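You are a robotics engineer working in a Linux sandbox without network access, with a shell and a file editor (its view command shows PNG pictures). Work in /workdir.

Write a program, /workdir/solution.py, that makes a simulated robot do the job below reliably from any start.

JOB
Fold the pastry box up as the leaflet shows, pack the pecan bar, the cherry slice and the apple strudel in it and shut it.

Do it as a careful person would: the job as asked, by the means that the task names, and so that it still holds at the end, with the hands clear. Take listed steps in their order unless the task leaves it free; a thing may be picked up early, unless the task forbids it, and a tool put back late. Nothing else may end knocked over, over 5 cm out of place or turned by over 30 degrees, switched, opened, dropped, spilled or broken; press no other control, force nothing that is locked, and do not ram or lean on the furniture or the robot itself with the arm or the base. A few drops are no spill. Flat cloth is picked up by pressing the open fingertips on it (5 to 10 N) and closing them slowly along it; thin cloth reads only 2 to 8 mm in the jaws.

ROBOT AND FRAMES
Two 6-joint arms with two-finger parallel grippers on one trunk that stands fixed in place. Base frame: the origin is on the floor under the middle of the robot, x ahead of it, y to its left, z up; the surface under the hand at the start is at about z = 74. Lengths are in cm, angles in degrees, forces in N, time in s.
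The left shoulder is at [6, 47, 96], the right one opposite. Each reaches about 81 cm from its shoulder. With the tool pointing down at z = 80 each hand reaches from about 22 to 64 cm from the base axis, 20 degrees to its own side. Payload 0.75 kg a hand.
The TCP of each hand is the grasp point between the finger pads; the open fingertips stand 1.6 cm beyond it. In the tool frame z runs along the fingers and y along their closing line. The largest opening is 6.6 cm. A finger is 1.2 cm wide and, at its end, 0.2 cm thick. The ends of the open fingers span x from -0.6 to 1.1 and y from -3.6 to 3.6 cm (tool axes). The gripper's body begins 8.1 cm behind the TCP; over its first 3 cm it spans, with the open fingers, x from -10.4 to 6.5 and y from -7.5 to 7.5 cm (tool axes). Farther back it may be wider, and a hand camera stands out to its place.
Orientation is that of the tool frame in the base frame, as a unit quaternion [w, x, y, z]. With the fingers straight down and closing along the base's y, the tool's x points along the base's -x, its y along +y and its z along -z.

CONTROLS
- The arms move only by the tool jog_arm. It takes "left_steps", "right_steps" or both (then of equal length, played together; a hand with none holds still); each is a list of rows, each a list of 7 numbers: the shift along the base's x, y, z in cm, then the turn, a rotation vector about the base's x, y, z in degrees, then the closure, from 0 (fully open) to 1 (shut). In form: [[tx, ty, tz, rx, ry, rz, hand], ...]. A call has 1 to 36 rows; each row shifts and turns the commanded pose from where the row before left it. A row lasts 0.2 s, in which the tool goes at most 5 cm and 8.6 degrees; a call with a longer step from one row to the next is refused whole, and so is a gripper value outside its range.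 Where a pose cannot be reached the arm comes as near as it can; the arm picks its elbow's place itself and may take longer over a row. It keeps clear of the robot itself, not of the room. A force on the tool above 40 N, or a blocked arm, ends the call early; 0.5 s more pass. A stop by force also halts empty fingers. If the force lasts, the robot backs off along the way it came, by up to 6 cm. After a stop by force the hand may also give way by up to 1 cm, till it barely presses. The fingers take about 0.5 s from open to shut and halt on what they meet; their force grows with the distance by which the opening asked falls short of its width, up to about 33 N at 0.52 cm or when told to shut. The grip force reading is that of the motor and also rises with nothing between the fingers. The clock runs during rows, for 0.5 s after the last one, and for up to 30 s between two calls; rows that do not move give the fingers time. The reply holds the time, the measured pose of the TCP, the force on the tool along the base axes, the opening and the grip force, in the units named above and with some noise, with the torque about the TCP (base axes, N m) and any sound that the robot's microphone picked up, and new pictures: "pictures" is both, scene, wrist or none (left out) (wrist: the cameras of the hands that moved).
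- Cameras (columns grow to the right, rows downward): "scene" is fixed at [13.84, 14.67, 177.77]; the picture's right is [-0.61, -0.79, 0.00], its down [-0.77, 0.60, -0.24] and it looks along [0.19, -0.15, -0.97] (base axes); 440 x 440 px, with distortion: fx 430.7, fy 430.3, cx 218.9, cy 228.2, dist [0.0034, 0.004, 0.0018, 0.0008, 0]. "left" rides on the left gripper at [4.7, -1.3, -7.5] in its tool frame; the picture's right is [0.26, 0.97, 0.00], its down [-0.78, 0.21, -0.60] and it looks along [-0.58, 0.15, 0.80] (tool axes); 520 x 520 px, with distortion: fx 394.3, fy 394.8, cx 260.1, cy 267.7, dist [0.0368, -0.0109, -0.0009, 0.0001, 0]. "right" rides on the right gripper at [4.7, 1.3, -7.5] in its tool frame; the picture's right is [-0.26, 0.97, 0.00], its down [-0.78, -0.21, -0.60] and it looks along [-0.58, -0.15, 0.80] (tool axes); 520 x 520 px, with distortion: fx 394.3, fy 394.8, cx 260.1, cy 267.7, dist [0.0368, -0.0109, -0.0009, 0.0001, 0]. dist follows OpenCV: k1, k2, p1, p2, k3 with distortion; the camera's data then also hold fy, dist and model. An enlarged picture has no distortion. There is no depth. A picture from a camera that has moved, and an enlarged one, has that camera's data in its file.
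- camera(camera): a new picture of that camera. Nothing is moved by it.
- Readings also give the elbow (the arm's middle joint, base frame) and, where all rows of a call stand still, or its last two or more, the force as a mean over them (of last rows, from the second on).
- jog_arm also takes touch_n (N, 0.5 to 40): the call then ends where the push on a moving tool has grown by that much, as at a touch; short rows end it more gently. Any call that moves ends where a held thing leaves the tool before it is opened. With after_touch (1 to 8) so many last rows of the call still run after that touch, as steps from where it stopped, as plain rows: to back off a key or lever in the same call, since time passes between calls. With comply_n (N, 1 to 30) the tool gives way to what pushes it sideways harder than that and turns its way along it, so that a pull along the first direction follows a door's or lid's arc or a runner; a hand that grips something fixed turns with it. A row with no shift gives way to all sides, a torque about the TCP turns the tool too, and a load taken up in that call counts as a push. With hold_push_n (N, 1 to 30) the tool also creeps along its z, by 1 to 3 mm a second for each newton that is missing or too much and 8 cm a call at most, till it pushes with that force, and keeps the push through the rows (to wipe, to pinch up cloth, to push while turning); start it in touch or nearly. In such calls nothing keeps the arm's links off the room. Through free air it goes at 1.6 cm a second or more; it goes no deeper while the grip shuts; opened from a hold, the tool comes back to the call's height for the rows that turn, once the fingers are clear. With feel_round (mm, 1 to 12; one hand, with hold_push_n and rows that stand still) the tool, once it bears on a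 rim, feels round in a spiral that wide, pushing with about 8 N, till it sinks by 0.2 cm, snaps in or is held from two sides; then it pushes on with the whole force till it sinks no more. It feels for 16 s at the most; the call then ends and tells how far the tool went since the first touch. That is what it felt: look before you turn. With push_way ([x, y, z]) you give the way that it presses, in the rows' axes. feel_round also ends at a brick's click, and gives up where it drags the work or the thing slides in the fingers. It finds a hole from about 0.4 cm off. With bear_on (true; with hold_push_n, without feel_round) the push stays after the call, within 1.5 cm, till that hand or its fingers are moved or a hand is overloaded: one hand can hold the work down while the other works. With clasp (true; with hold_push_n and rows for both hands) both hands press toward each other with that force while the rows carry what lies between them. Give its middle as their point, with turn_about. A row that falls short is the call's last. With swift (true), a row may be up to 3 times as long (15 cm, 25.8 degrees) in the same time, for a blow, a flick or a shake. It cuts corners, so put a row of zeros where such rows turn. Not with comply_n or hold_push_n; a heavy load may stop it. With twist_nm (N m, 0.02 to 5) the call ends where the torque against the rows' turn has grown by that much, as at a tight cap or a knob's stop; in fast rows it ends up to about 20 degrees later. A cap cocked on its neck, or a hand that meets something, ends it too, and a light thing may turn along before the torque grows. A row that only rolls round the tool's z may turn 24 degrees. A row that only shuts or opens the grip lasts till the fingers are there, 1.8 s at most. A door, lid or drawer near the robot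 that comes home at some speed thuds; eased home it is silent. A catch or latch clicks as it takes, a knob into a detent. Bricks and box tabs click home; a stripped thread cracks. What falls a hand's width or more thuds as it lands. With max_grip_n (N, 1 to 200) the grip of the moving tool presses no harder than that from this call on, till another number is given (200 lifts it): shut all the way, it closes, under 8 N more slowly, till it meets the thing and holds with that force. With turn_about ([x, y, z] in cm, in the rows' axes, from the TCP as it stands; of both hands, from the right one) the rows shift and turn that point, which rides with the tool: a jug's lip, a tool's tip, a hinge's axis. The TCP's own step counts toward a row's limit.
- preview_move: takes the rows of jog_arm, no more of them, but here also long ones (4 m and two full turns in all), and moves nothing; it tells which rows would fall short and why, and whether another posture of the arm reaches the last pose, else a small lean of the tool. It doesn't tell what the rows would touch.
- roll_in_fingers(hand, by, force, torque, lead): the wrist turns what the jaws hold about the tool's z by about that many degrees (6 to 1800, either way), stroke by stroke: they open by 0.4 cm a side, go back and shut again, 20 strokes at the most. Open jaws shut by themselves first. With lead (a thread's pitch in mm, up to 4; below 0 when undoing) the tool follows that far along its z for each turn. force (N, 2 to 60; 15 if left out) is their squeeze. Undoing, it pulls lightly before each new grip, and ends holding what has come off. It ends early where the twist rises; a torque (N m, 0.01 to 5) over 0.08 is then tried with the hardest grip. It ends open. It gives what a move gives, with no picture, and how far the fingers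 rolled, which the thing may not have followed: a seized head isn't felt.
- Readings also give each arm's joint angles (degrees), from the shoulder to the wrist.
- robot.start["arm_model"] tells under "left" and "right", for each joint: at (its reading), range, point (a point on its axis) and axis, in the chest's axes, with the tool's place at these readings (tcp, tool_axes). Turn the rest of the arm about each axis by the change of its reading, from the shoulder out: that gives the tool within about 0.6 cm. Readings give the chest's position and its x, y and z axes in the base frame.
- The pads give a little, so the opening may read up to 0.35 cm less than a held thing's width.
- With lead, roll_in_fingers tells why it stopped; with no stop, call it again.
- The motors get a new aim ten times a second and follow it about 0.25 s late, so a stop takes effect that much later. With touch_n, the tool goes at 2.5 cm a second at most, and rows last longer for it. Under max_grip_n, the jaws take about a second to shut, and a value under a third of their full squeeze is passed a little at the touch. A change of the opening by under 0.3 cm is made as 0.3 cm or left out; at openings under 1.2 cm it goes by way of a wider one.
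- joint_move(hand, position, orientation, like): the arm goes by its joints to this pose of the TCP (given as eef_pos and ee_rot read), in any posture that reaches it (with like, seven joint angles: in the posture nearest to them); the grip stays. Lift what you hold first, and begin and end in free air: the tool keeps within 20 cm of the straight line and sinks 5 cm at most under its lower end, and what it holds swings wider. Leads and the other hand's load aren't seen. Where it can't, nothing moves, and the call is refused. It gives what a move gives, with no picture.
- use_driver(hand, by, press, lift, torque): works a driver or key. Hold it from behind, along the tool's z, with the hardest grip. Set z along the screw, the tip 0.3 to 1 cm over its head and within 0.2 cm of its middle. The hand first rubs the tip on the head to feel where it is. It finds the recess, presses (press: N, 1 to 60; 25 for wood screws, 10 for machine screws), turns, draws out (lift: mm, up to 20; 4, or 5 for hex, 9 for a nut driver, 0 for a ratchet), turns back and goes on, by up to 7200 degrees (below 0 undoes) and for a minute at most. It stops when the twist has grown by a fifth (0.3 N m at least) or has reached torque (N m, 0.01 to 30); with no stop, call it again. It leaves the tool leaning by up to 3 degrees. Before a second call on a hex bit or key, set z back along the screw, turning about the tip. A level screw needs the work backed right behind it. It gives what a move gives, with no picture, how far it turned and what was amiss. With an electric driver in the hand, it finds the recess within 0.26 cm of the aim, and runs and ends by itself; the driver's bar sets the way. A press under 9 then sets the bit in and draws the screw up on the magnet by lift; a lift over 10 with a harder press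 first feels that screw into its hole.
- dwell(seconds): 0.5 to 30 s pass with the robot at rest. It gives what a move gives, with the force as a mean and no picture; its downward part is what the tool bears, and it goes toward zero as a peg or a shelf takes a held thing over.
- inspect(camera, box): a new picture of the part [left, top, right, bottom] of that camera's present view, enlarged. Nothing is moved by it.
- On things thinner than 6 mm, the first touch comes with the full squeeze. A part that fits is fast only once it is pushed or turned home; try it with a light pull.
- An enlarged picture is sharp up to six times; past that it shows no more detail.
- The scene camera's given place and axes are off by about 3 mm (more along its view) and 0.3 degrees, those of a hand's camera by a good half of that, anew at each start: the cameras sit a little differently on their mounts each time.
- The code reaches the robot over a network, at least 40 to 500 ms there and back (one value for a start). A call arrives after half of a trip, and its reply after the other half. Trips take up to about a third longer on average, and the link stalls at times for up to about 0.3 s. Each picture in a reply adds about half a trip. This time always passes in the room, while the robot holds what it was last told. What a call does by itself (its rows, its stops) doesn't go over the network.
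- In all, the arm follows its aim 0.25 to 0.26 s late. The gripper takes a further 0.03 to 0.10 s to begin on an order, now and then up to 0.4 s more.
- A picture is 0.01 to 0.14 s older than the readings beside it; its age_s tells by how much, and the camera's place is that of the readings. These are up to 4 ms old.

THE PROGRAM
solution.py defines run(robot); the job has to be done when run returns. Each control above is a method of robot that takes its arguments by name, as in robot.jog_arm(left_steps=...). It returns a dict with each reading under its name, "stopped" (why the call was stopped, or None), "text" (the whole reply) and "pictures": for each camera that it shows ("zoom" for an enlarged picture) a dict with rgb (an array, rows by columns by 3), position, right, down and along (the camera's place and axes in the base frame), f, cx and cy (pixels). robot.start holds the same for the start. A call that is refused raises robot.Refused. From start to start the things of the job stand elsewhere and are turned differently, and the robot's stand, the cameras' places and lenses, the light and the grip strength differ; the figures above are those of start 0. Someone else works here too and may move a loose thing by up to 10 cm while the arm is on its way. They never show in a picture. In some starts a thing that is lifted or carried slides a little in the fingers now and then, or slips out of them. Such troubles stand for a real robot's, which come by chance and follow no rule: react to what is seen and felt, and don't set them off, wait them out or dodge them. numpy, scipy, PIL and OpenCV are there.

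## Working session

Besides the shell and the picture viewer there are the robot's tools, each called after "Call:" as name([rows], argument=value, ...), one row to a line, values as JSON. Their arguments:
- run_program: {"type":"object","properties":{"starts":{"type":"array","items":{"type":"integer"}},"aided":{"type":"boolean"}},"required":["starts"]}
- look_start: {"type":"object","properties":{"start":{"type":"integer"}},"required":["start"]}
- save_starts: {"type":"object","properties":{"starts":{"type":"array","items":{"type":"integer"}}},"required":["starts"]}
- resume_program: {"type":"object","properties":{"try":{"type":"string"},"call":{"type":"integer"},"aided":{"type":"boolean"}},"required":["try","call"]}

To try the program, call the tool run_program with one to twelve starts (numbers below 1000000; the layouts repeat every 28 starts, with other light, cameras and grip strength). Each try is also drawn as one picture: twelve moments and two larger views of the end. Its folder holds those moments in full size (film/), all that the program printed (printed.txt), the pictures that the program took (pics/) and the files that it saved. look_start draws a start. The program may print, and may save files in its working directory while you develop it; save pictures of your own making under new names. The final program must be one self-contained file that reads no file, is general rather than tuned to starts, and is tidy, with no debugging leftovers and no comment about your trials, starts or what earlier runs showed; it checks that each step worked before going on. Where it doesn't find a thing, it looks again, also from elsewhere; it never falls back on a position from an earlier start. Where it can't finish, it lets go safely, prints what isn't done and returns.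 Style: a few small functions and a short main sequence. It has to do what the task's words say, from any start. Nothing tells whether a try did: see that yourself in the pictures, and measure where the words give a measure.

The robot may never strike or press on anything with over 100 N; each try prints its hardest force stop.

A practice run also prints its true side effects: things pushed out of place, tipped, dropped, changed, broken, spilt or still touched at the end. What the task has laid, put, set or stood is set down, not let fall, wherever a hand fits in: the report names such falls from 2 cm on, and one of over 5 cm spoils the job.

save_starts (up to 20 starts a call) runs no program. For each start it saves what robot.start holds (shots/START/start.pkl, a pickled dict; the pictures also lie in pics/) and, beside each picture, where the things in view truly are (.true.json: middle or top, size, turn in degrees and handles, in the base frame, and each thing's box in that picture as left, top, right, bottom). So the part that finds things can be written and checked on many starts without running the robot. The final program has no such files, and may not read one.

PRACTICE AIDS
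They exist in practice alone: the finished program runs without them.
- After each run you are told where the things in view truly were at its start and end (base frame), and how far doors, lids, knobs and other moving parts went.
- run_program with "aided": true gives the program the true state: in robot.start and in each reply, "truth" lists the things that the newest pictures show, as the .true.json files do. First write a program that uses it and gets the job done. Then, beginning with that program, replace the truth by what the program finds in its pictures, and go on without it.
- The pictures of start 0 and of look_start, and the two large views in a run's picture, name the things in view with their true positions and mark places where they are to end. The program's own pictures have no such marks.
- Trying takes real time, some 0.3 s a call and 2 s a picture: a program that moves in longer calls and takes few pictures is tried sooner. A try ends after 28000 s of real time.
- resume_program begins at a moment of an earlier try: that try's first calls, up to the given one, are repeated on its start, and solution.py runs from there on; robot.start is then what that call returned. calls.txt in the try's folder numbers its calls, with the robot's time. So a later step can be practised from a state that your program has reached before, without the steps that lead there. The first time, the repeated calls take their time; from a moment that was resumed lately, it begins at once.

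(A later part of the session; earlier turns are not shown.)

```bash
cd /workdir/dev; cat src/70_pack.py src/75_lid.py; cat src/10_geo.py; cat s.sh lk.sh ed.py wings.py m1.py
```

```text
# ---------------------------------------------------------------- packing
PAD, SOFT = np.array([0.42, 0, 1.0]), 3.5
# Where each pastry is lowered and where it is laid, across the box; the cherry slice moves the pecan bar up.
LANES = {'pecan bar': (3.9, 3.9), 'cherry slice': (-1.5, 0.55), 'apple strudel': (-4.4, -4.4)}


def pastry_axes(cell, name, middle, yaw):
    """The tool's axes for taking the pastry and for laying it lengthwise in the box."""
    arm, (X, Y, _) = cell.right, cell.box.R.T
    lane = cell.at(LANES[name][0], 0, 2)
    choices = []
    for roll in (0, 6, -6, 12, -12, 18, -18):
        for tilt in range(0, 41, 4):
            lay = leaning(arm, lane, X, -Y, tilt)
            choices += [(Rz(yaw + flip) @ Ry(roll) @ cell.box.R.T @ lay, lay) for flip in (0, 180)]
    return easiest(arm, choices, lambda axes: [put(PAD, point + z * UP, R) for z in (0, 7)
                                               for point, R in zip((middle, lane), axes)], 10)


def take_pastry(cell, name, middle, yaw, sure):
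    """Grips the pastry softly, unless its place is unsure and a last look misses it. Gives the tool's axes for laying it."""
    arm = cell.right
    R, lay = pastry_axes(cell, name, middle, yaw)
    p = put(PAD, middle + 3 * UP, R)[0]
    travel(arm, p + R @ [2.5, 0, -7], R, height=TABLE + 11)
    found = spot(arm.view(), cell.wood, name, middle, 3, 0.4)
    offset = np.abs((found[0] - middle) @ Rz(yaw))[:2] if found else np.full(2, np.inf)
    if not sure and (np.any(offset > (1.2, 4.5)) or abs(sind(found[1] - yaw)) > 0.25):
        return None
    point = np.array([*middle[:2], TABLE + 0.4 + PASTRIES[name] - 0.7])
    in_box = np.abs(cell.in_box_frame(point)[:2]).max() < 8
    arm.follow([(*put(PAD, point + 3.5 * UP, R), 4.9 if in_box else 6)], step=1.5)
    arm.settle(0.2)
    arm.move(*put(PAD, point, R), step=0.7)
    arm.set_opening(0, 6, max_grip_n=SOFT)
    return lay


def lay_pastry(cell, name, R):
    """Carries what the right hand holds to its lane and sets it down, as long as it is felt in the fingers."""
    arm, (p0, R0), width = cell.right, cell.right.goal(), cell.right.read('opening')
    lowered, laid = LANES[name]

    def pose(x, z):
        return put(PAD, cell.at(x, 0.2, THICK + PASTRIES[name] - 0.7 + z), R)

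    def held(done=True):
        return done and 2.3 < arm.read('opening') < 4.6
    if held() and held(arm.move(p0 + 6.5 * UP, R0, step=1.2)) and held(arm.swing(*pose(lowered, 6.5))):
        cell.doubt(0.1, 0.2)
        corners = [cell.at(lowered + x, y, z) for x in (-2.1, 2.1) for y in (-6, 6) for z in (6.5, 9.5)]
        if cell.look(arm, held=np.array(corners)):
            arm.move(*pose(lowered, 3.2), step=1.2)
            arm.settle(0.15)
            if held() and held(arm.move(*pose(lowered, 0.3), step=0.6)):
                arm.follow([pose(laid, 0.3), pose(laid, 0)], step=0.3)
        else:
            arm.swing(p0 + 6.5 * UP, R0)
            arm.move(p0, R0, step=0.7)
    arm.set_opening(max(width, 3.4) + 0.7, 3)
    lift_off(arm, 8)


def pack(cell, name):
    """Takes the pastry from wherever it lies till it is seen lying in its lane."""
    near, before = cell.tray[0], np.zeros(3)
    for attempt in range(6):
        middle, yaw = find_pastry(cell, name, near)
        X, Y, _ = cell.in_box_frame(middle)
        if abs(X - LANES[name][1]) < 1.1 and abs(Y) < 2.6 and abs(sind(yaw - cell.box.yaw())) < 0.16:
            return
        if attempt:
            inspect(cell, cell.right, 0, 0)
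        lay = take_pastry(cell, name, middle, yaw, np.linalg.norm(middle - before) < 1)
        if lay is not None:
            lay_pastry(cell, name, lay)
        near, before = cell.at(*cell.right.tip()), middle
    raise Trouble(f'the {name} does not come to lie in the box')


# ---------------------------------------------------------------- the lid
WING = {'left wing': 85, 'right wing': 85}


def wing_pose(box, name, back=0.0):
    """The pose in which the fingers have the wing at the angle at which it enters the box and rubs on its side."""
    s, (X, Y, _) = np.sign(PANELS[name][1][0]), box.R.T
    R = frame(-UP * cosd(40) - Y * sind(40), X)
    R = rv(0.85 * back * X) @ rv(s * (90 - WING[name]) * Y) @ (R if R[2, 0] < 0 else R @ Rz(180))
    box = box.bent({'back': back, 'lid': back / 20, name: WING[name]})
    return put(fingertip(), box.point([9.4 * s, 22.4, THICK / 2], name), R)


def take_wing(cell, name):
    arm, (p, R) = cell.left, wing_pose(cell.box, name)
    travel(arm, p + 6 * UP, R, height=TABLE + 9)
    arm.set_opening(3.5, 0, max_grip_n=8)
    arm.move(p + 0.2 * UP, R, step=1)
    arm.settle(0.12, 4)
    arm.set_opening(0, 4)
    cell.expect(name, WING[name], 1.5)


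def guard_pose(cell, opening, lift=0.0):
    point, Y = cell.at(0, -8.5, 5.0 + lift), cell.box.R[:, 1]
    R = leaning(cell.right, point, Y, -Y, 45)
    return put(fingertip(-np.sign(R[2, 1]), opening), point, R)


def raise_lid(cell):
    """Sets both wings, and lifts the lid by the left one while the right hand holds the front wall down."""
    arm = cell.left
    take_wing(cell, 'right wing')
    arm.set_opening(3.5)
    p, R = guard_pose(cell, 0)
    press_on(cell.right, p + R @ fingertip(), R, 8)
    take_wing(cell, 'left wing')
    arm.follow([wing_pose(cell.box, 'left wing', back) for back in np.linspace(8, 80, 10)], step=1, turn=3)
    arm.set_opening(4)


def shut_poses(arm, box):
    """The fingertip on the lid's outer face: low down till the back wall stands, then sliding outward."""
    X, Y, _ = box.R.T
    stations = [(8, 0, 20, 58), (16, 0, 12, 58), (40, 5, 11, 58), (52, 14, 10, 56), (60, 24, 9, 54), (66, 28, 5, 52), (72, 30, 3.5, 50), (80, 32, 3.2, 48),
                (91, 33, 3.2, 45), (91, 45, 3.8, 45), (91, 60, 5, 45), (90, 72, 7, 45), (90, 78, 9, 45), (90, 85, 10.5, 45)]
    upright = leaning(arm, box.p, X, -X, 0)
    return [put(fingertip(), box.bent({'back': back, 'lid': lid}).point([0, 13.4 + u, -0.35], 'lid'), rv(-tilt * X) @ upright)
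            for back, lid, u, tilt in stations]


def shut_lid(cell):
    arm, guard, Y = cell.left, cell.right, cell.box.R[:, 1]
    raise_lid(cell)
    cell.mark('raised')  #dev
    first, *poses, tucked = shut_poses(arm, cell.box)
    lift_off(arm, 4)
    arm.swing(first[0] + 15 * UP + 3 * Y, first[1])
    arm.set_opening(0.2, 0, max_grip_n=SQUEEZE)
    arm.follow([first, *poses[:7]], step=1.2, turn=3)
    for pose in poses[7:]:
        arm.move(*pose, step=0.6)
        if np.linalg.norm(arm.pose()[0] - pose[0]) > 2:
            raise Trouble('the lid is stuck')
    guard.follow([(*guard_pose(cell, 1.2), 1.2)], step=0.2, rest=2)
    arm.move(*tucked, step=0.4)
    guard.push(np.zeros(3))
    guard.move(guard.goal()[0] + 8 * (UP - Y), guard.goal()[1])
    for force in (4, 10):
        arm.move(*put(fingertip(), cell.at(0, -2.5, 4.8), tucked[1]), step=0.3, rest=3, load=-force * UP)
    lift_off(arm, 14)
"""Folds the pastry box, packs the three pastries in it and shuts it.

Lengths are in cm and angles in degrees. The box's own frame has its origin under the middle of
the base, X across the box, Y toward the lid and Z up.
"""
import copy

import cv2
import numpy as np
from scipy.spatial.transform import Rotation
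import pickle, time, traceback  #dev
np.set_printoptions(precision=2, suppress=True, linewidth=200)  #dev
LOG = open('log.txt', 'w')  #dev
def log(*a): print(*a, file=LOG, flush=True)  #dev

TABLE = 74.0
UP = np.array([0.0, 0.0, 1.0])


class Trouble(Exception):
    """A step did not work."""


# ---------------------------------------------------------------- geometry and the arms' joints
def rv(v):
    angle = np.linalg.norm(v) * np.pi / 180
    if angle < 1e-12:
        return np.eye(3)
    x, y, z = unit(v)
    cross = np.array([[0, -z, y], [z, 0, -x], [-y, x, 0]])
    return np.eye(3) + np.sin(angle) * cross + (1 - np.cos(angle)) * cross @ cross


def rvec(R):
    return Rotation.from_matrix(R).as_rotvec(degrees=True)


def Rx(a):
    return rv([a, 0, 0])


def Ry(a):
    return rv([0, a, 0])


def Rz(a):
    return rv([0, 0, a])


def sind(a):
    return np.sin(np.radians(a))


def cosd(a):
    return np.cos(np.radians(a))


def atand(y, x):
    return np.degrees(np.arctan2(y, x))


def unit(v):
    return np.asarray(v, float) / np.linalg.norm(v)


def frame(z, y):
    """The tool's axes with the fingers along z and the closing line as near to y as can be."""
    z = unit(z)
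    y = unit(y - z * (z @ y))
    return np.column_stack([np.cross(y, z), y, z])


SHOULDER = {'left': np.array([6, 47, 96.0]), 'right': np.array([6, -47, 96.0])}
SENSE = {'left': np.array([-1, 1, 1, -1, 1, -1]), 'right': np.ones(6)}
UPPER_ARM, CRANK, FOREARM, WRIST = np.hypot(30, 6), atand(6, 30), 30.0, 20.0
LIMITS = np.array([[-175, 175], [-104, 70], [CRANK + 6, 178], [-175, 175], [4, 126], [-175, 175]])


def chain(hand, q):
    """Elbow, wrist, TCP and tool axes at these joint angles."""
    q = q * SENSE[hand]
    elbow = SHOULDER[hand] + UPPER_ARM * (Rz(q[0]) @ Ry(q[1] + CRANK))[:, 2]
    forearm = Rz(q[0]) @ Ry(q[1] + q[2])
    wrist = elbow + FOREARM * forearm[:, 2]
    R = forearm @ Rz(q[3]) @ Ry(q[4]) @ Rz(q[5])
    return elbow, wrist, wrist + WRIST * R[:, 2], R


def fk(hand, q):
    return chain(hand, q)[2:]


def ik(hand, p, R):
    """Joint angles for a pose; beyond reach, those of the stretched arm."""
    d = p - WRIST * R[:, 2] - SHOULDER[hand]
    bend = np.degrees(np.arccos(np.clip((d @ d - UPPER_ARM ** 2 - FOREARM ** 2) / (2 * UPPER_ARM * FOREARM), -1, 1)))
    lean = atand(np.hypot(d[0], d[1]), d[2]) - atand(FOREARM * sind(bend), UPPER_ARM + FOREARM * cosd(bend))
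    swing = atand(d[1], d[0])
    W = (Rz(swing) @ Ry(lean + bend)).T @ R
    return SENSE[hand] * [swing, lean - CRANK, bend + CRANK, atand(W[1, 2], W[0, 2]),
                          atand(np.hypot(W[0, 2], W[1, 2]), W[2, 2]), atand(W[2, 1], -W[2, 0])]


def leeway(q):
    """Degrees to the nearest joint limit, an almost straight elbow counting for less; below 0 is out of reach."""
    return min((q - LIMITS[:, 0]).min(), (LIMITS[:, 1] - q).min(), ((q[2] - CRANK) ** 2 - 36) / 60)


def jacobian(hand, q):
    """Turn and shift of the tool for one degree of each joint."""
    p, R = fk(hand, q)
    moved = [fk(hand, q + 0.01 * e) for e in np.eye(6)]
    return 100 * np.array([[*rvec(R2 @ R.T), *(p2 - p)] for p2, R2 in moved]).T


def fingertip(side=0, opening=0.0):
    """The inner edge of a fingertip (side 1 or -1), or the point between both, in the tool frame."""
    return np.array([0.42, side * opening / 2, 1.6])


def put(point, place, R):
    """The pose, with axes R, that has the given point of the tool at the given place."""
    return np.asarray(place, float) - R @ point, R


#!/bin/bash
# s.sh n [pattern]: summary of the last n runs
for d in $(ls -d /workdir/runs/* | tail -${1:-1}); do echo "## $(basename $d) $(grep -c FAILED $d/log.txt) failed looks"; grep -E "${2:-====|Trouble|Error}" $d/log.txt | cut -c1-${W:-200} | sed 's/==== //' | tail -n ${N:-12}; done
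#!/bin/bash
# lk.sh run from: the looks of a run from a mark on, in short
awk "/==== $2/,/${3:-XXXX}/" /workdir/runs/$1/log.txt | grep -vE '^ *[0-9]+[lr] ' | grep -E "look|expect|felt|spot" | sed -E 's/\[[-0-9, ]*\] step \[[^]]*\]//; s/(top|inner)=[-0-9]+±[0-9]+\([0-9]+\) ?//g; s/look[0-9]+ //' | cut -c1-130 | paste -sd' ' | sed 's/   expect/\nexp/g; s/  */ /g'
def sub(f,a,b):
    f='/workdir/dev/src/'+[x for x in __import__('os').listdir('/workdir/dev/src') if x.startswith(str(f))][0]
    s=open(f).read(); assert s.count(a)==1,(f,a,s.count(a)); open(f,'w').write(s.replace(a,b))
def cut(f,a,b,new):
    f='/workdir/dev/src/'+[x for x in __import__('os').listdir('/workdir/dev/src') if x.startswith(str(f))][0]
    s=open(f).read(); assert s.count(a)==1,(f,a,s.count(a)); i=s.index(a); j=s.index(b,i) if b else len(s); open(f,'w').write(s[:i]+new+s[j:])
import sys,glob,pickle,numpy as np
for d in sorted(glob.glob(f'/workdir/runs/{sys.argv[1]}*')):
    try: S=pickle.load(open(d+'/snaps.pkl','rb'))
    except Exception: continue
    out=[];last=None
    for c in sorted(S):
        s=pickle.loads(S[c]); a=s['box'][2]; t=s['truth']
        if a['left wing']<60: continue
        g=lambda n:t.get(n,{}).get('now',np.nan)
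        cur=(round(a['left wing'],1),round(a['right wing'],1))
        if cur!=last and c-1 in s['shots']: out.append(f"{c}: L{cur[0]}({g('left lid wing')}) R{cur[1]}({g('right lid wing')})")
        last=cur
    print(d.split('/')[-1],' | '.join([o for i,o in enumerate(out) if i<2 or float(o.split(' R')[1].split('(')[0])>60][:7]))
def main(cell):
    cell.verbose=1
    global lift_off
    lo=lift_off
    def slow(arm,height=9):
        if height!=14: return lo(arm,height)
        cell.mark('pressed')
        arm.push(np.zeros(3))
        for i in range(10):
            p,R=arm.goal(); arm.move(p+(0.25 if i<6 else 1)*UP,R,rest=3)
        lo(arm,9)
        for i in range(3): cell.call('dwell',seconds=10); cell.call('camera',camera='scene'); log(state(cell,True))
    lift_off=slow
    shut_box(cell)
```

```bash
cd /workdir/dev; cat src/20_vis.py src/25_pastry.py; ls ../runs | tail -12; ls ../start0/pics
```

```text
# ---------------------------------------------------------------- the box and how it is seen
THICK = 0.3


def symmetric(half):
    return half + [(-x, y) for x, y in half[::-1]]


def box_panels():
    """name: (parent, point on its crease, crease axis, outline), all on the flat blank."""
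    tab = [(2.9, -18.4), (3.1, -18.7), (6.15, -18.7), (6.35, -18.4)]
    panels = {
        'base': (None, (0, 0), (1, 0), symmetric([(8.4, -8.9), (8.4, 8.9)])),
        'front': ('base', (0, -8.9), (-1, 0), symmetric([(8.55, -13.4), (8.55, -8.9)])),
        'top': ('front', (0, -13.4), (-1, 0), symmetric([(8.15, -14.1), (8.15, -13.4)])),
        'inner': ('top', (0, -14.1), (-1, 0), symmetric(tab + [(7.85, -18.4), (8.1, -14.1)])),
        'back': ('base', (0, 8.9), (1, 0), symmetric([(8.4, 8.9), (8.4, 13.4)])),
        'lid': ('back', (0, 13.4), (1, 0), symmetric([(7.95, 13.4), (7.95, 30.2)])),
        'flap': ('lid', (0, 30.2), (1, 0), symmetric([(7.5, 30.2), (6.3, 33.9)]))}
    wing = [(7.95, 14.05), (8.7, 14.2), (9.9, 14.8), (10.85, 15.7), (11.45, 16.85), (11.65, 18.1),
            (11.65, 28.1), (7.95, 29.5)]
    for s, name in ((-1, 'left'), (1, 'right')):
        def flip(points):
            return [(s * x, y) for x, y in points][::s]
        panels[name] = ('base', (s * 8.4, 0), (0, -s),
                        flip([(8.4, -8.6), (12.9, -8.6), (12.9, 8.6), (8.4, 8.6)]))
        panels[name + ' front ear'] = (name, (0, -8.6), (-1, 0), flip(
            [(8.73, -14.4), (11.72, -14.4), (12.72, -12.4), (12.72, -8.6), (8.73, -8.6)]))
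        panels[name + ' back ear'] = (name, (0, 8.6), (1, 0), flip(
            [(8.73, 8.6), (12.72, 8.6), (12.72, 11.8), (11.72, 13.8), (8.73, 13.8)]))
        panels[name + ' wing'] = ('lid', (s * 7.95, 0), (0, -s), flip(wing))
    return panels


PANELS = box_panels()
NAMES = list(PANELS)
CREASES = NAMES[1:]
SLOTS = [[(x0, -8.45), (x0, -8.0), (x1, -8.0), (x1, -8.45)] for x0, x1 in ((-6.45, -2.8), (2.8, 6.45))]


def chart_cells(points):
    return (np.asarray(points)[..., :2] + (14, 20)) * 40


def draw_chart():
    chart = np.full((2240, 1120), 255, np.uint8)
    for i, name in enumerate(NAMES):
        cv2.fillPoly(chart, [np.int32(chart_cells(PANELS[name][3]))], i)
    return chart


CHART = draw_chart()


def panel_at(points):
    cell = np.clip(np.nan_to_num(chart_cells(points)), 0, (1119, 2239)).astype(int)
    return CHART[cell[..., 1], cell[..., 0]]


def rim_samples(step=0.25):
    """Points along all rims: panel, place, outward normal, panel on the other side (or 255)."""
    rows = []
    for i, outline in [(i, PANELS[n][3]) for i, n in enumerate(NAMES)] + [(0, s) for s in SLOTS]:
        outline = np.array(outline, float)
        for a, b in zip(outline, np.roll(outline, -1, 0)):
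            n = max(1, int(np.linalg.norm(b - a) / step))
            out = unit([b[1] - a[1], a[0] - b[0]])
            for t in (np.arange(n) + 0.5) / n:
                p = a + t * (b - a)
                other = panel_at(p + 0.08 * out)
                rows.append([i, *p, *out, 255 if other == i else other])
    rows = np.array(rows)
    return rows[:, 0].astype(int), rows[:, 1:3], rows[:, 3:5], rows[:, 5].astype(int)


RIM_PANEL, RIM_POINT, RIM_OUT, RIM_OTHER = rim_samples()


def descends(name, ancestor):
    return name is not None and (name == ancestor or descends(PANELS[name][0], ancestor))


class Box:
    """Pose of the box and the angles of its creases."""

    def __init__(self, p, R, angles=None):
        self.p, self.R = np.array(p, float), np.array(R, float)
        self.angles = dict(angles or {n: 0.0 for n in NAMES})

    def bent(self, angles):
        return Box(self.p, self.R, {**self.angles, **angles})

    def yaw(self):
        return atand(self.R[1, 0], self.R[0, 0])

    def frames(self):
        """name: (rotation, shift) that takes a point of the flat blank to where it is now."""
        out = {}
        for name, (parent, point, axis, _) in PANELS.items():
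            R, p = out[parent] if parent else (self.R, self.p)
            turn, pivot = rv(np.array([*axis, 0]) * self.angles[name]), np.array([*point, THICK / 2])
            out[name] = (R @ turn, p + R @ (pivot - turn @ pivot))
        return out

    def point(self, xyz, name='base'):
        R, p = self.frames()[name]
        return np.asarray(xyz, float) @ R.T + p

    def stepped(self, step, centre):
        """Moved by step: turn about centre (3), shift (3), then each crease."""
        turn = rv(step[:3])
        box = Box(centre + turn @ (self.p - centre) + step[3:6], turn @ self.R, self.angles)
        for name, change in zip(CREASES, step[6:]):
            box.angles[name] += change
        return box

    def edges(self, eye):
        """The edges seen from eye: points, directions, weights, panels."""
        frames = self.frames()
        R = np.array([frames[n][0] for n in NAMES])
        p = np.array([frames[n][1] for n in NAMES])
        local_eye = np.einsum('kji,kj->ki', R, eye - p)
        view = local_eye[RIM_PANEL]
        rim_seen = ((view[:, :2] - RIM_POINT) * RIM_OUT).sum(1) > 0
        bend = np.array([self.angles[n] for n in NAMES])[np.maximum(RIM_PANEL, RIM_OTHER % 255)]
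        crease = RIM_OTHER != 255
        points, weights, index = [], [], []
        for z, face_seen in ((THICK, view[:, 2] > THICK), (0.0, view[:, 2] < 0)):
            weight = np.where(face_seen != rim_seen, 1.0, 0.5 * face_seen)
            weight = np.where(crease, 0.4 * face_seen * (bend > 30), weight)
            inset = crease * (z / 2) * np.tan(np.radians(np.clip(bend, 0, 110) / 2))
            keep = np.flatnonzero(weight > 0)
            points.append(np.column_stack([RIM_POINT - inset[:, None] * RIM_OUT, np.full(len(bend), z)])[keep])
            weights.append(weight[keep])
            index.append(keep)
        points, weights, index = map(np.concatenate, (points, weights, index))
        panel = RIM_PANEL[index]
        along = np.column_stack([-RIM_OUT[index, 1], RIM_OUT[index, 0], 0 * index])
        points = np.einsum('nij,nj->ni', R[panel], points) + p[panel]
        along = np.einsum('nij,nj->ni', R[panel], along)
        seen = np.ones(len(points), bool)
        for k in range(len(NAMES)):
            local = (points - p[k]) @ R[k]
            face = THICK if local_eye[k, 2] > THICK / 2 else 0.0
            t = (face - local[:, 2]) / (local_eye[k, 2] - local[:, 2] + 1e-9)
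            hit = local + t[:, None] * (local_eye[k] - local)
            seen &= ~((t > 0.004) & (t < 1) & (panel_at(hit) == k) & (panel != k))
        return points[seen], along[seen], weights[seen], panel[seen]

    def motions(self, points, panel, centre):
        """How the points move with each entry of a step."""
        rad, frames = np.pi / 180, self.frames()
        columns = [rad * np.cross(e, points - centre) for e in np.eye(3)]
        columns += [np.tile(e, (len(points), 1)) for e in np.eye(3)]
        for name in CREASES:
            _, point, axis, _ = PANELS[name]
            R, p = frames[name]
            carried = np.array([descends(n, name) for n in NAMES])[panel]
            columns.append(rad * carried[:, None] * np.cross(R @ [*axis, 0], points - R @ [*point, THICK / 2] - p))
        return np.stack(columns, -1)


def finger_corners(side, opening):
    return np.array([(x, side * (opening / 2 + y), z) for z, xs, ys in
                     ((1.6, (-0.07, 0.9), (0, 0.2)), (-6.2, (-1.7, 2.5), (0, 3.5))) for x in xs for y in ys])


class View:
    """An undistorted picture with its camera, and maps of how edge-like each pixel is.

    What lies behind the hidden things, each given by its corners, is left out."""
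    TURNS = 12

    def __init__(self, picture, eye, axes, hidden):
        self.eye, self.axes = eye, axes
        self.f = np.array([picture['f'], picture.get('fy', picture['f'])])
        self.c = np.array([picture['cx'], picture['cy']])
        K = np.array([[self.f[0], 0, self.c[0]], [0, self.f[1], self.c[1]], [0, 0, 1]])
        dist = np.array(picture.get('dist', np.zeros(5)), float)
        self.rgb = cv2.undistort(np.ascontiguousarray(picture['rgb'], np.uint8), K, dist)
        self.size = np.array(self.rgb.shape[1::-1])
        self.clear = np.zeros(self.rgb.shape[:2], np.uint8)
        self.clear[8:-8, 6:-6] = 1
        for corners in hidden:
            mask = cv2.fillConvexPoly(np.zeros_like(self.clear), cv2.convexHull(np.int32(self.pixels(corners))), 1)
            self.clear[cv2.dilate(mask, np.ones((23, 23))) > 0] = 0
        self.tensor = self.edge_tensor()
        self.maps = {}

    def pixels(self, points):
        q = (np.asarray(points, float) - self.eye) @ self.axes
        return q[..., :2] / np.maximum(q[..., 2:], 0.3) * self.f + self.c

    def edge_tensor(self):
        log = np.log(cv2.GaussianBlur(np.float32(self.rgb), (0, 0), 0.9) + 12)
        r, g, b = cv2.split(log)
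        xx = yy = xy = 0
        for channel in ((r + g + b) / 3, 3.5 * (r - g), 1.5 * (g - b)):
            dx, dy = (cv2.Sobel(channel, cv2.CV_32F, i, 1 - i, scale=1 / 8) for i in (1, 0))
            xx, yy, xy = xx + dx * dx, yy + dy * dy, xy + dx * dy
        return np.dstack([xx - yy, 2 * xy, xx + yy]) * self.clear[..., None]

    def edge_maps(self, blur):
        """For each direction of an edge's normal, how near each pixel is to such an edge (0 to 1)."""
        if blur not in self.maps:
            shrink = max(1, blur // 2)
            maps = []
            for a in np.arange(self.TURNS) * 2 * np.pi / self.TURNS:
                m = self.tensor @ np.float32([np.cos(a), np.sin(a), -0.4]) / 0.6
                m = np.maximum(m, 0) / (self.tensor[..., 2] + 0.035 ** 2)
                m = cv2.dilate(cv2.blur(m, (3, 3)), np.ones((shrink + 1 - shrink % 2,) * 2))[::shrink, ::shrink]
                maps.append(cv2.GaussianBlur(m, (0, 0), 0.6 * blur / shrink))
            maps = np.array(maps)
            maps[:, [0, -1]] = maps[:, :, [0, -1]] = 0
            self.maps[blur] = maps, shrink
        return self.maps[blur]

    def linearised(self, box, centre, margin=0):
        """Pixels of the box's edges, their normals, weights and how they move with a step."""
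        points, along, weight, panel = box.edges(self.eye)
        uv = self.pixels(points)
        keep = ((points - self.eye) @ self.axes[:, 2] > 2) & (uv > -margin).all(1) & (uv < self.size + margin).all(1)
        if not margin:
            cell = np.clip(uv, 0, self.size - 1).astype(int)
            keep &= self.clear[cell[:, 1], cell[:, 0]] > 0
        points, along, weight, panel, uv = (a[keep] for a in (points, along, weight, panel, uv))
        q = (points - self.eye) @ self.axes
        project = (self.axes.T[None, :2] - (q[:, :2] / q[:, 2:])[..., None] * self.axes[:, 2]) \
            * (self.f / q[:, 2:])[..., None]
        tangent = np.einsum('nij,nj->ni', project, along)
        length = np.linalg.norm(tangent, axis=1) + 1e-9
        normal = np.column_stack([-tangent[:, 1], tangent[:, 0]]) / length[:, None]
        return uv, normal, weight * np.sqrt(length / 25), project @ box.motions(points, panel, centre), panel


def search(view, box, centre, prior, blurs, rng):
    """The step, drawn from ever narrower clouds, that lays the box's edges best on the picture's."""
    mean, cov, stiffness = np.zeros(len(prior)), prior, np.linalg.inv(prior)
    for blur in blurs:
        uv, normal, weight, moves, _ = view.linearised(box.stepped(mean, centre), centre, 4 * blur)
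        if len(uv) < 10:
            break
        pick = rng.permutation(len(uv))[:260]
        weight = weight[pick] * len(uv) / len(pick)
        maps, shrink = view.edge_maps(blur)
        turn = np.round(atand(normal[pick, 1], normal[pick, 0]) / 180 * View.TURNS).astype(int) % View.TURNS
        base, flat = mean, np.float32(moves[pick].transpose(2, 1, 0).reshape(len(mean), -1))
        for count in (2500, 800, 800):
            steps = rng.multivariate_normal(mean, cov, count, method='cholesky')
            cell = ((np.float32(steps - base) @ flat).reshape(count, 2, -1) + np.float32(uv[pick].T)) / shrink + 0.5
            u, v = (np.clip(cell[:, i], 0, maps.shape[2 - i] - 1).astype(np.int32) for i in (0, 1))
            score = maps[turn, v, u] @ weight - 0.7 * ((steps @ stiffness) * steps).sum(1)
            best = steps[np.argsort(-score)[:40]]
            mean, cov = best.mean(0), 0.9 * np.cov(best.T) + 0.25 * cov
    return mean


def polish(view, box, centre, prior, step):
    """Least squares on the nearest edges: the step, its covariance, and the points' support and weight."""
    stiffness = np.linalg.inv(prior)
    for reach in (7, 5, 4, 3, 3):
        uv, normal, weight, moves, panel = view.linearised(box.stepped(step, centre), centre)
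        if len(uv) < 10:
            return step, prior, 0 * weight, weight, panel
        offsets = np.arange(-reach, reach + 0.1, 0.5)
        at = np.float32(uv[:, None] + offsets[:, None] * normal[:, None])
        tensor = cv2.remap(view.tensor, at[..., 0], at[..., 1], cv2.INTER_LINEAR)
        nx, ny = normal.T
        power = np.einsum('nkc,cn->nk', tensor, [nx * nx - ny * ny, 2 * nx * ny, 0 * nx - 0.4]).clip(0) / 0.6
        peak = np.zeros_like(power, bool)
        peak[:, 1:-1] = (power[:, 1:-1] >= power[:, :-2]) & (power[:, 1:-1] > power[:, 2:])
        strength = peak * power / (tensor[..., 2] + 0.025 ** 2) * np.exp(-2 * (offsets / reach) ** 2)
        miss, support = offsets[strength.argmax(1)], strength.max(1)
        J, w = np.einsum('ni,nip->np', normal, moves), 0.1 * weight * support
        H = (J.T * w) @ J + stiffness
        step = step + np.linalg.solve(H, J.T @ (w * miss) - stiffness @ step)
    return step, np.linalg.inv(H), support, weight, panel


def fit(view, box, centre, prior, tries=3):
    """A score, the step from this box to the one in the picture, its covariance, and the share of edges found."""
    rng, found = np.random.default_rng(0), []
    for attempt in range(tries + 1):
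        step = np.zeros(len(prior))
        if attempt:
            step = search(view, box, centre, prior, (16, 8, 4, 2)[(attempt - 1) % 3:], rng)
        step, cov, support, weight, panel = polish(view, box, centre, prior, step)
        score = (support - 0.1) @ weight - 0.7 * step @ np.linalg.solve(prior, step)
        found.append((score, step, cov, support @ weight / (weight.sum() + 10)))
    view.scores = [round(f[0]) for f in found]  #dev
    return max(found, key=lambda f: f[0])


def candidates(view, box, reach, turn, count=6):
    """The likeliest places of the box within reach and turn of the given one."""
    maps, shrink = view.edge_maps(16)
    maps = maps - 0.8 * maps.mean(0)
    ticks = np.arange(-reach, reach + 0.1, 1.2)
    shifts = np.array([(x, y, 0) for x in ticks for y in ticks])
    found = []
    for yaw in np.arange(-turn, turn + 0.1, 4):
        turned = Box(box.p, Rz(yaw) @ box.R, box.angles)
        points, along, weight, _ = (a[::7] for a in turned.edges(view.eye))
        uv = view.pixels(points + shifts[:, None])
        tangent = view.pixels(points + 0.1 * along + shifts[:, None]) - uv
        way = np.round(atand(tangent[..., 0], -tangent[..., 1]) / 180 * View.TURNS).astype(int) % View.TURNS
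        u, v = (np.clip(uv[..., i] / shrink + 0.5, 0, maps.shape[2 - i] - 1).astype(int) for i in (0, 1))
        score = maps[way, v, u] @ weight
        found += [(score[i], yaw, shifts[i]) for i in np.argsort(-score)[:12]]
    best = []
    for _, yaw, shift in sorted(found, key=lambda f: -f[0]):
        if len(best) < count and all(np.linalg.norm(shift - s) + abs(yaw - y) / 3 > 4 for y, s in best):
            best.append((yaw, shift))
    return [Box(box.p + shift, Rz(yaw) @ box.R, box.angles) for yaw, shift in best]


# ---------------------------------------------------------------- the pastries and how they are seen
PASTRIES = {'pecan bar': 2.4, 'cherry slice': 2.3, 'apple strudel': 2.8}
GRID = 0.25


def ramp(x, low, high):
    return np.clip((x - low) / (high - low), 0, 1)


def tints(view):
    """Redness, yellowness and brightness of each pixel."""
    r, g, b = cv2.split(np.log(cv2.GaussianBlur(np.float32(view.rgb), (0, 0), 0.8) + 8))
    return np.dstack([r - g, g - b, g])


def stencil(yaw, margin):
    """A pastry's outline, grown by a margin, with its short axis along yaw."""
    ticks = np.arange(-28, 29) * GRID
    across, along = np.abs(np.dstack(np.meshgrid(ticks, ticks, indexing='ij')) @ Rz(yaw)[:2, :2]).transpose(2, 0, 1)
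    return np.float32(ramp(np.minimum(1.95 - across, 5 - along) + margin, -GRID / 2, GRID / 2))


def spot(view, wood, name, centre, reach, least=0.62):
    """The middle of a pastry and the turn of its short axis, if it is seen within reach of centre.

    Its colours are judged against those of the table's wood."""
    ticks = np.arange(-reach - 7, reach + 7, GRID)
    points = centre + np.dstack([*np.meshgrid(ticks, ticks, indexing='ij'), np.zeros((len(ticks),) * 2)])
    u, v = np.float32(view.pixels(points)).transpose(2, 0, 1)
    red, yellow, light = cv2.split(cv2.remap(tints(view) - wood, u, v, cv2.INTER_LINEAR))
    clear = np.float32(cv2.remap(view.clear, u, v, cv2.INTER_NEAREST))
    hue = yellow - red
    lattice = ramp(hue - cv2.GaussianBlur(hue, (0, 0), 2), 0.02, 0.08) * ramp(light, -0.3, -0.1) * ramp(red + yellow, -0.05, 0.05)
    lattice *= clear
    baked = ramp(red, 0.05, 0.13)
    like = clear * {'pecan bar': baked, 'cherry slice': np.maximum(baked, lattice), 'apple strudel':
                    ramp(hue, 0.08, 0.18) * ramp(yellow, 0, 0.08) * ramp(red, -0.3, -0.2)}[name]
    found = []
    for yaw in range(0, 180, 2):
        body = stencil(yaw, 0)
        ring, core = stencil(yaw, 0.8) - body, stencil(yaw, -0.6)
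        score = cv2.filter2D(like, -1, body / body.sum() - 0.6 * ring / ring.sum())
        score += 0.4 * cv2.filter2D(1 - clear, -1, body / body.sum())
        latticed = ramp(cv2.filter2D(lattice, -1, core / core.sum()), 0.1, 0.22)
        score -= 0.5 * (1 - latticed if name == 'cherry slice' else latticed)
        i = np.unravel_index(score.argmax(), score.shape)
        found.append((score[i], points[i], yaw))
    score, middle, yaw = max(found, key=lambda f: f[0])
    log('   spot', name, round(float(score), 2), middle[:2], yaw, HOOK.pastry(name, view, middle, yaw))  #dev
    return (middle, yaw) if score > least else None


081_start4
081_start7
082_start2
083_start1
083_start10
083_start12
083_start19
083_start2
083_start3
083_start4
083_start7
084_start2
000_left.json
000_left.png
000_right.json
000_right.png
000_scene.json
000_scene.png
```

```bash
cd /workdir/runs; awk '/==== pack_pastries/,0' 083_start2/log.txt | cut -c1-220 | head -70; echo; cat 084_start2/log.txt | cut -c1-220 | tail -50
```

```text
==== pack_pastries call 823 t=1561.2 front=89.4 top=84.0 inner=95.1 flap=93.5 left=88.8 LFE=89.6 LBE=93.8 LW=88.6 right=88.8 RFE=89.6 RBE=93.3 RW=86.3 @41.9,2.4,2
824r -4.4,-6.2,18.2 e0.1,-0.2,-0.1 F-10,-13,-1 w6.60/0   
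825   look59 q=0.61 217 [158, 217, 217, 217] step [ 0.  -0.2  0.5  0.2  0.   0. ] err [ 0.1  0.1 -0.4] top=89±1(84) inner=90±1(95)
826r -13.1,-36.2,26.4 e0.4,-0.1,0.0 F6,3,2 w6.60/0   
827l -4.2,24.9,25.1 e0.1,0.0,-0.3 F-7,6,-2 w6.60/0   
828   look60 q=0.64 203 [203, 203, 203, 203] step [-0.1 -0.1  0.2 -0.1 -0.   0. ] err [ 0.1  0.1 -0.2] top=89±1(84) inner=90±1(95)
829l 7.9,22.4,7.3 e-0.2,-0.0,-0.3 F2,-0,3 w6.60/0   
830l 7.9,22.4,7.1 e-0.2,0.0,-0.4 F-3,1,2 w3.60/0   
831l 7.9,22.5,1.6 e-0.2,0.0,-0.2 F-6,2,4 w3.60/0   
832l 8.2,22.3,1.7 e0.1,-0.1,-0.1 F-5,1,3 w3.60/0   
833l 8.1,22.5,1.7 e0.0,0.1,-0.1 F8,-2,-6 w3.60/0   
834l 7.9,22.5,1.8 e-0.1,0.1,-0.0 F1,-1,-1 w0.25/8  RW=85.3 
835l 8.0,22.5,1.8 e-0.1,0.1,-0.0 F6,-2,-5 w3.55/0   
836r 0.2,-8.5,13.3 e0.2,0.0,0.3 F-7,-6,2 w6.60/0   
837r 0.4,-8.3,13.4 e0.4,0.2,0.3 F-4,-3,2 w0.20/0   
838r 0.3,-8.4,6.2 e0.3,0.1,0.2 F2,0,3 w0.20/0   
839r 0.1,-8.5,5.9 e0.1,-0.1,-0.1 F7,5,-4 w0.20/0   
840r 0.1,-8.6,5.1 e0.1,-0.1,0.1 F-3,-3,6 w0.20/0   
841r 0.1,-8.6,5.0 e0.1,-0.1,-0.0 F-2,-3,14 w0.07/0   
842l 8.1,22.6,7.4 e0.0,0.2,-0.1 F4,-2,-6 w3.55/0   
843l -7.7,22.5,7.8 e0.4,0.1,0.2 F7,-1,-4 w3.55/0   
844l -7.8,22.5,7.8 e0.3,0.1,0.2 F7,-2,-5 w3.55/0   
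845l -7.8,22.6,1.8 e0.3,0.2,-0.0 F-4,2,4 w3.55/0   
846l -8.0,22.4,1.7 e0.1,-0.0,-0.1 F1,-1,2 w3.55/0   
847l -8.1,22.4,1.9 e-0.0,0.0,0.1 F5,-3,-7 w3.55/0   
848l -8.1,22.4,2.0 e-0.1,0.0,0.2 F4,-3,-0 w0.25/8  LW=85.0 
849l -8.1,9.6,13.6 e0.0,0.4,-0.1 F-5,13,-1 w0.25/8  lid=8.7 LFE=89.6 RFE=89.6 
850l -8.3,9.3,13.6 e-0.2,0.1,-0.1 F-5,11,0 w4.06/0  back=15.8 
==== raised call 850 t=1626.7 front=89.4 top=83.9 inner=95.1 back=15.8 lid=8.7 flap=93.5 left=88.9 LFE=89.6 LBE=93.8 LW=85.2 right=88.9 RFE=89.6 RBE=93.3 RW=85.2 @41.9,2.5,2
851l -8.3,9.3,13.6 e-0.2,0.1,-0.1 F-4,11,0 w4.06/0   
852l -8.4,9.3,17.1 e-0.3,0.1,-0.6 F1,-2,-4 w4.06/0   
853l -1.3,33.2,18.0 e-0.9,-3.1,-0.0 F8,1,-2 w4.06/0   
854l -0.1,36.2,18.2 e-0.1,-0.1,0.1 F8,1,-2 w4.06/0   
855l -0.1,36.1,18.2 e-0.1,-0.1,0.2 F8,2,-3 w0.20/0   
856l 0.1,13.8,13.0 e0.1,5.0,5.1 F-6,4,2 w0.20/0  front=90.7 lid=6.1 LFE=90.9 RFE=90.9 @43.0,1.2,0 
857l 0.2,9.3,7.9 e0.2,0.4,0.2 F-6,4,2 w0.20/0  back=79.8 lid=6.7 
858l 0.2,7.8,7.8 e0.2,0.3,0.2 F-7,6,3 w0.20/0  back=90.7 
859l 0.8,7.3,7.9 e0.7,0.8,0.2 F-6,8,3 w0.20/0  lid=13.7 
860l 0.9,5.6,7.6 e0.9,0.9,0.1 F-5,8,3 w0.20/0  lid=36.6 RBE=94.0 
861l 0.8,3.1,7.6 e0.8,0.7,0.3 F-5,9,4 w0.20/0  lid=58.1 LBE=95.1 LW=86.6 RBE=95.1 
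862l 0.6,0.6,7.4 e0.6,0.4,0.4 F-6,6,3 w0.20/0  lid=70.1 LW=86.9 RW=86.9 
863r 1.0,-9.1,5.3 e1.0,-1.0,-0.1 F-4,-8,10 w1.07/0  lid=69.6 flap=101.4 LBE=96.0 
864l 1.0,-0.9,6.7 e1.0,0.6,0.6 F-6,10,7 w0.21/1  lid=78.0 flap=117.1 
865r 1.0,-8.9,5.5 e1.0,-0.9,0.1 F-1,-3,-1 w1.14/0  front=89.2 flap=123.4 LFE=89.5 RFE=89.5 
866r 0.1,-16.1,13.0 e0.1,-0.0,-0.4 F8,4,-4 w1.20/0  lid=79.1 flap=95.9 RBE=96.2 @42.6,0.9,-2 
867l 0.1,-2.5,5.0 e0.1,0.0,0.2 F-5,5,6 w0.20/0  lid=89.7 flap=93.5 LW=87.5 RW=87.5 
868l 0.0,-2.5,4.7 e0.0,-0.0,-0.1 F1,-1,8 w0.20/0  lid=91.5 left=89.6 right=89.6 
869l 0.1,-2.6,4.8 e0.1,-0.1,-0.1 F-0,-1,-0 w0.20/0   
870l -0.1,-2.5,18.7 e-0.1,-0.0,-0.1 F1,-1,-6 w0.20/0  lid=54.1 RW=86.4 
871r -13.4,-36.2,26.3 e0.1,-0.1,-0.1 F7,4,1 w1.20/0  LBE=88.8 
872l -4.4,5.4,22.8 e-0.1,-0.1,-0.1 F-3,6,-1 w0.20/0  back=51.7 RBE=88.3 
873l -4.4,5.4,22.6 e-0.1,-0.1,-0.2 F2,-3,2 w6.59/0   
874   look61 q=0.66 233 [8, 233, 232, 233] step [-0.2  0.2 -3.6  1.3 -1.4 -0. ] err [ 0.2 -0.   0.3] top=89±1(84) inner=90±1(95) LBE=95±0(89) RBE=94±0(88) RW=88±6(86)
875l -0.0,7.9,22.5 e0.0,-0.2,0.1 F-11,13,-4 w6.59/0   
876   look62 q=0.70 189 [179, 178, 179, 179] step [ 0.   0.1 -0.1 -0.  -0.   0. ] err [ 0.2 -0.   0.2] top=89±1(84) inner=90±1(95) LBE=95±0(89) RBE=94±0(88) RW=88±6(86)
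877l -14.8,32.3,26.5 e-0.4,-0.4,0.1 F5,-4,1 w6.59/0   
==== shut_box call 877 t=1697.7 front=89.4 top=83.9 inner=95.1 back=51.7 lid=54.1 flap=93.5 left=89.6 LFE=89.6 LBE=88.8 LW=87.6 right=89.6 RFE=89.6 RBE=88.3 RW=86.4 @42.7,0.9,-2
==== end call 879 t 1708.5 front=89.4 top=83.9 inner=95.1 back=51.7 lid=54.1 flap=93.5 left=89.6 LFE=89.6 LBE=88.8 LW=87.6 right=89.6 RFE=89.6 RBE=88.3 RW=86.4 @42.7,0.9,-2

846l -7.9,22.7,1.8 e0.1,0.3,0.0 F-4,2,4 w3.55/0   
847l -7.9,22.5,1.8 e0.1,0.1,0.0 F-3,2,4 w3.55/0   
848l -8.1,22.3,1.8 e-0.0,-0.1,-0.0 F-4,2,3 w3.55/0   
849l -8.1,22.2,1.8 e-0.0,-0.2,-0.0 F-3,2,5 w0.25/7  LW=85.1 
850l -8.1,9.5,13.4 e-0.0,0.3,-0.3 F-5,12,-1 w0.25/8  front=89.5 lid=6.9 LFE=90.0 LW=84.8 RFE=90.0 
851l -8.5,9.1,13.5 e-0.4,-0.1,-0.2 F-5,11,0 w3.95/0  back=16.2 LFE=89.6 RFE=89.6 
==== raised call 851 t=1627.4 front=89.4 top=83.9 inner=95.1 back=16.2 lid=6.9 flap=93.5 left=88.9 LFE=89.6 LBE=93.8 LW=84.8 right=88.9 RFE=89.6 RBE=93.3 RW=84.4 @41.8,2.5,2
852l -8.5,9.1,13.5 e-0.4,-0.1,-0.2 F-6,10,0 w3.95/0   
853l -8.5,9.0,17.3 e-0.4,-0.2,-0.4 F2,-1,-4 w3.95/0   
854l -1.2,33.2,18.0 e-0.9,-3.2,0.0 F9,1,-2 w3.95/0   
855l 0.0,36.0,18.2 e0.0,-0.2,0.1 F7,3,-4 w3.95/0   
856l -0.1,35.9,18.2 e-0.1,-0.3,0.1 F6,1,-3 w0.20/0   
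857l 0.1,13.5,13.0 e0.1,4.7,5.1 F-6,3,3 w0.20/0  back=69.2 lid=6.5 
858l 0.0,9.0,7.9 e0.0,0.1,0.2 F-6,5,2 w0.20/0  back=90.7 lid=7.1 
859l 0.6,8.0,7.8 e0.6,0.6,0.2 F-6,8,4 w0.20/0  lid=21.9 RBE=93.6 
860l 0.6,7.3,7.7 e0.6,0.8,0.1 F-6,10,2 w0.20/0  lid=32.1 LBE=94.1 RBE=94.1 
861l 0.7,5.4,7.7 e0.7,0.7,0.2 F-7,10,4 w0.21/0  lid=50.1 LBE=94.9 RBE=94.8 RW=85.8 
862l 0.4,2.7,7.6 e0.4,0.3,0.3 F-5,7,4 w0.20/0  lid=66.3 LW=86.8 RBE=95.2 RW=86.8 
863l 0.3,0.3,7.3 e0.3,0.1,0.3 F-5,8,3 w0.20/0  lid=74.5 
864r 0.0,-8.1,5.4 e0.0,-0.0,-0.1 F-2,-3,7 w1.08/0  flap=103.1 
865l 0.5,-1.3,6.6 e0.5,0.2,0.5 F-4,7,5 w0.21/0  lid=80.6 flap=110.3 
866r 0.0,-8.1,5.4 e0.0,-0.0,-0.1 F-1,-2,1 w1.10/0  flap=111.0 
867r 0.1,-16.1,13.1 e0.1,0.0,-0.3 F9,5,-5 w1.20/0  lid=81.2 flap=95.5 
868l -0.2,-2.7,4.9 e-0.2,-0.2,0.1 F-5,5,6 w0.20/0  lid=90.4 flap=93.5 left=89.2 LW=87.5 right=89.2 RW=87.5 
869l -0.2,-2.7,4.6 e-0.2,-0.2,-0.2 F-0,2,8 w0.20/0  lid=91.6 left=89.5 right=89.5 
==== pressed call 869 t=1670.8 front=89.4 top=83.9 inner=95.1 back=90.7 lid=91.6 flap=93.5 left=89.5 LFE=89.6 LBE=94.9 LW=87.6 right=89.5 RFE=89.6 RBE=95.2 RW=87.6 @41.9,2.5,2
870l -0.2,-2.7,4.7 e-0.2,-0.2,-0.1 F-2,2,1 w0.20/0   
871l -0.2,-2.7,4.9 e-0.1,-0.2,-0.1 F4,-4,-6 w0.20/0   
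872l -0.2,-2.8,5.4 e-0.2,-0.2,0.1 F4,-3,-6 w0.20/0  lid=89.8 
873l -0.2,-2.8,5.8 e-0.2,-0.3,0.2 F5,-4,-6 w0.20/0  lid=88.2 
874l -0.2,-2.8,6.0 e-0.2,-0.3,0.2 F6,-7,-5 w0.20/0  lid=87.1 
875l -0.3,-2.8,6.2 e-0.2,-0.3,0.1 F2,-3,-5 w0.20/0   
876l -0.2,-2.8,6.3 e-0.2,-0.3,-0.1 F2,-3,-6 w0.20/0  lid=86.6 
877l -0.3,-2.7,7.2 e-0.3,-0.2,-0.1 F0,-2,-6 w0.20/0  lid=83.0 
878l -0.3,-2.8,8.2 e-0.3,-0.3,-0.1 F1,-0,-6 w0.20/0  lid=79.0 
879l -0.4,-2.8,9.3 e-0.3,-0.3,-0.0 F1,-2,-6 w0.20/0  lid=75.3 
880l -0.4,-2.7,10.3 e-0.4,-0.2,-0.0 F0,-2,-5 w0.20/0  lid=72.0 
881l -0.4,-2.8,10.3 e-0.4,-0.3,0.0 F0,-2,-5 w0.20/0   
882l -0.3,-2.7,19.2 e-0.3,-0.2,-0.1 F1,-2,-5 w0.20/0  lid=54.8 RW=86.4 
front=89.4 top=83.9 inner=95.1 back=90.7 lid=54.8 flap=93.5 left=89.5 LFE=89.6 LBE=88.9 LW=87.6 right=89.5 RFE=89.6 RBE=95.2 RW=86.4 @41.9,2.5,2
front=89.4 top=83.9 inner=95.1 back=90.7 lid=54.8 flap=93.5 left=89.5 LFE=89.6 LBE=88.9 LW=87.6 right=89.5 RFE=89.6 RBE=95.2 RW=86.4 @41.9,2.5,2
front=89.4 top=83.9 inner=95.1 back=90.7 lid=54.8 flap=93.5 left=89.5 LFE=89.6 LBE=88.9 LW=87.6 right=89.5 RFE=89.6 RBE=95.2 RW=86.4 @41.9,2.5,2
889r -13.4,-36.1,26.3 e0.1,-0.1,-0.1 F8,3,1 w1.20/0  RBE=88.5 
890l -5.2,6.2,22.4 e-0.3,-0.2,0.0 F-5,8,-2 w0.20/0  back=51.4 
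891l -5.2,6.2,22.4 e-0.3,-0.2,0.0 F-2,4,0 w6.59/0   
892   look61 q=0.68 236 [222, 236, 232, 231] step [-0.   0.2  0.5  0.2 -0.1 -0. ] err [ 0.3 -0.1  0.2] top=89±1(84) inner=90±1(95) flap=95±1(94) LBE=95±0(89) RBE=94±0(88) RW=88±6(86)
893l -0.0,7.8,22.4 e-0.5,-0.3,0.0 F-10,12,-4 w6.59/0   
894   look62 q=0.71 199 [185, 186, 185, 186] step [ 0.   0.1  0.  -0.1 -0.   0. ] err [ 0.2 -0.1  0.2] top=89±1(84) inner=90±1(95) flap=95±1(94) LBE=95±0(89) RBE=94±0(88) RW=88±6(86)
895l -11.6,31.7,26.6 e-0.3,-0.4,0.2 F5,-4,0 w6.59/0   
==== end call 895 t 1746.7 front=89.4 top=83.9 inner=95.1 back=51.4 lid=54.8 flap=93.5 left=89.5 LFE=89.6 LBE=88.9 LW=87.6 right=89.5 RFE=89.6 RBE=88.5 RW=86.4 @41.9,2.5,2
```

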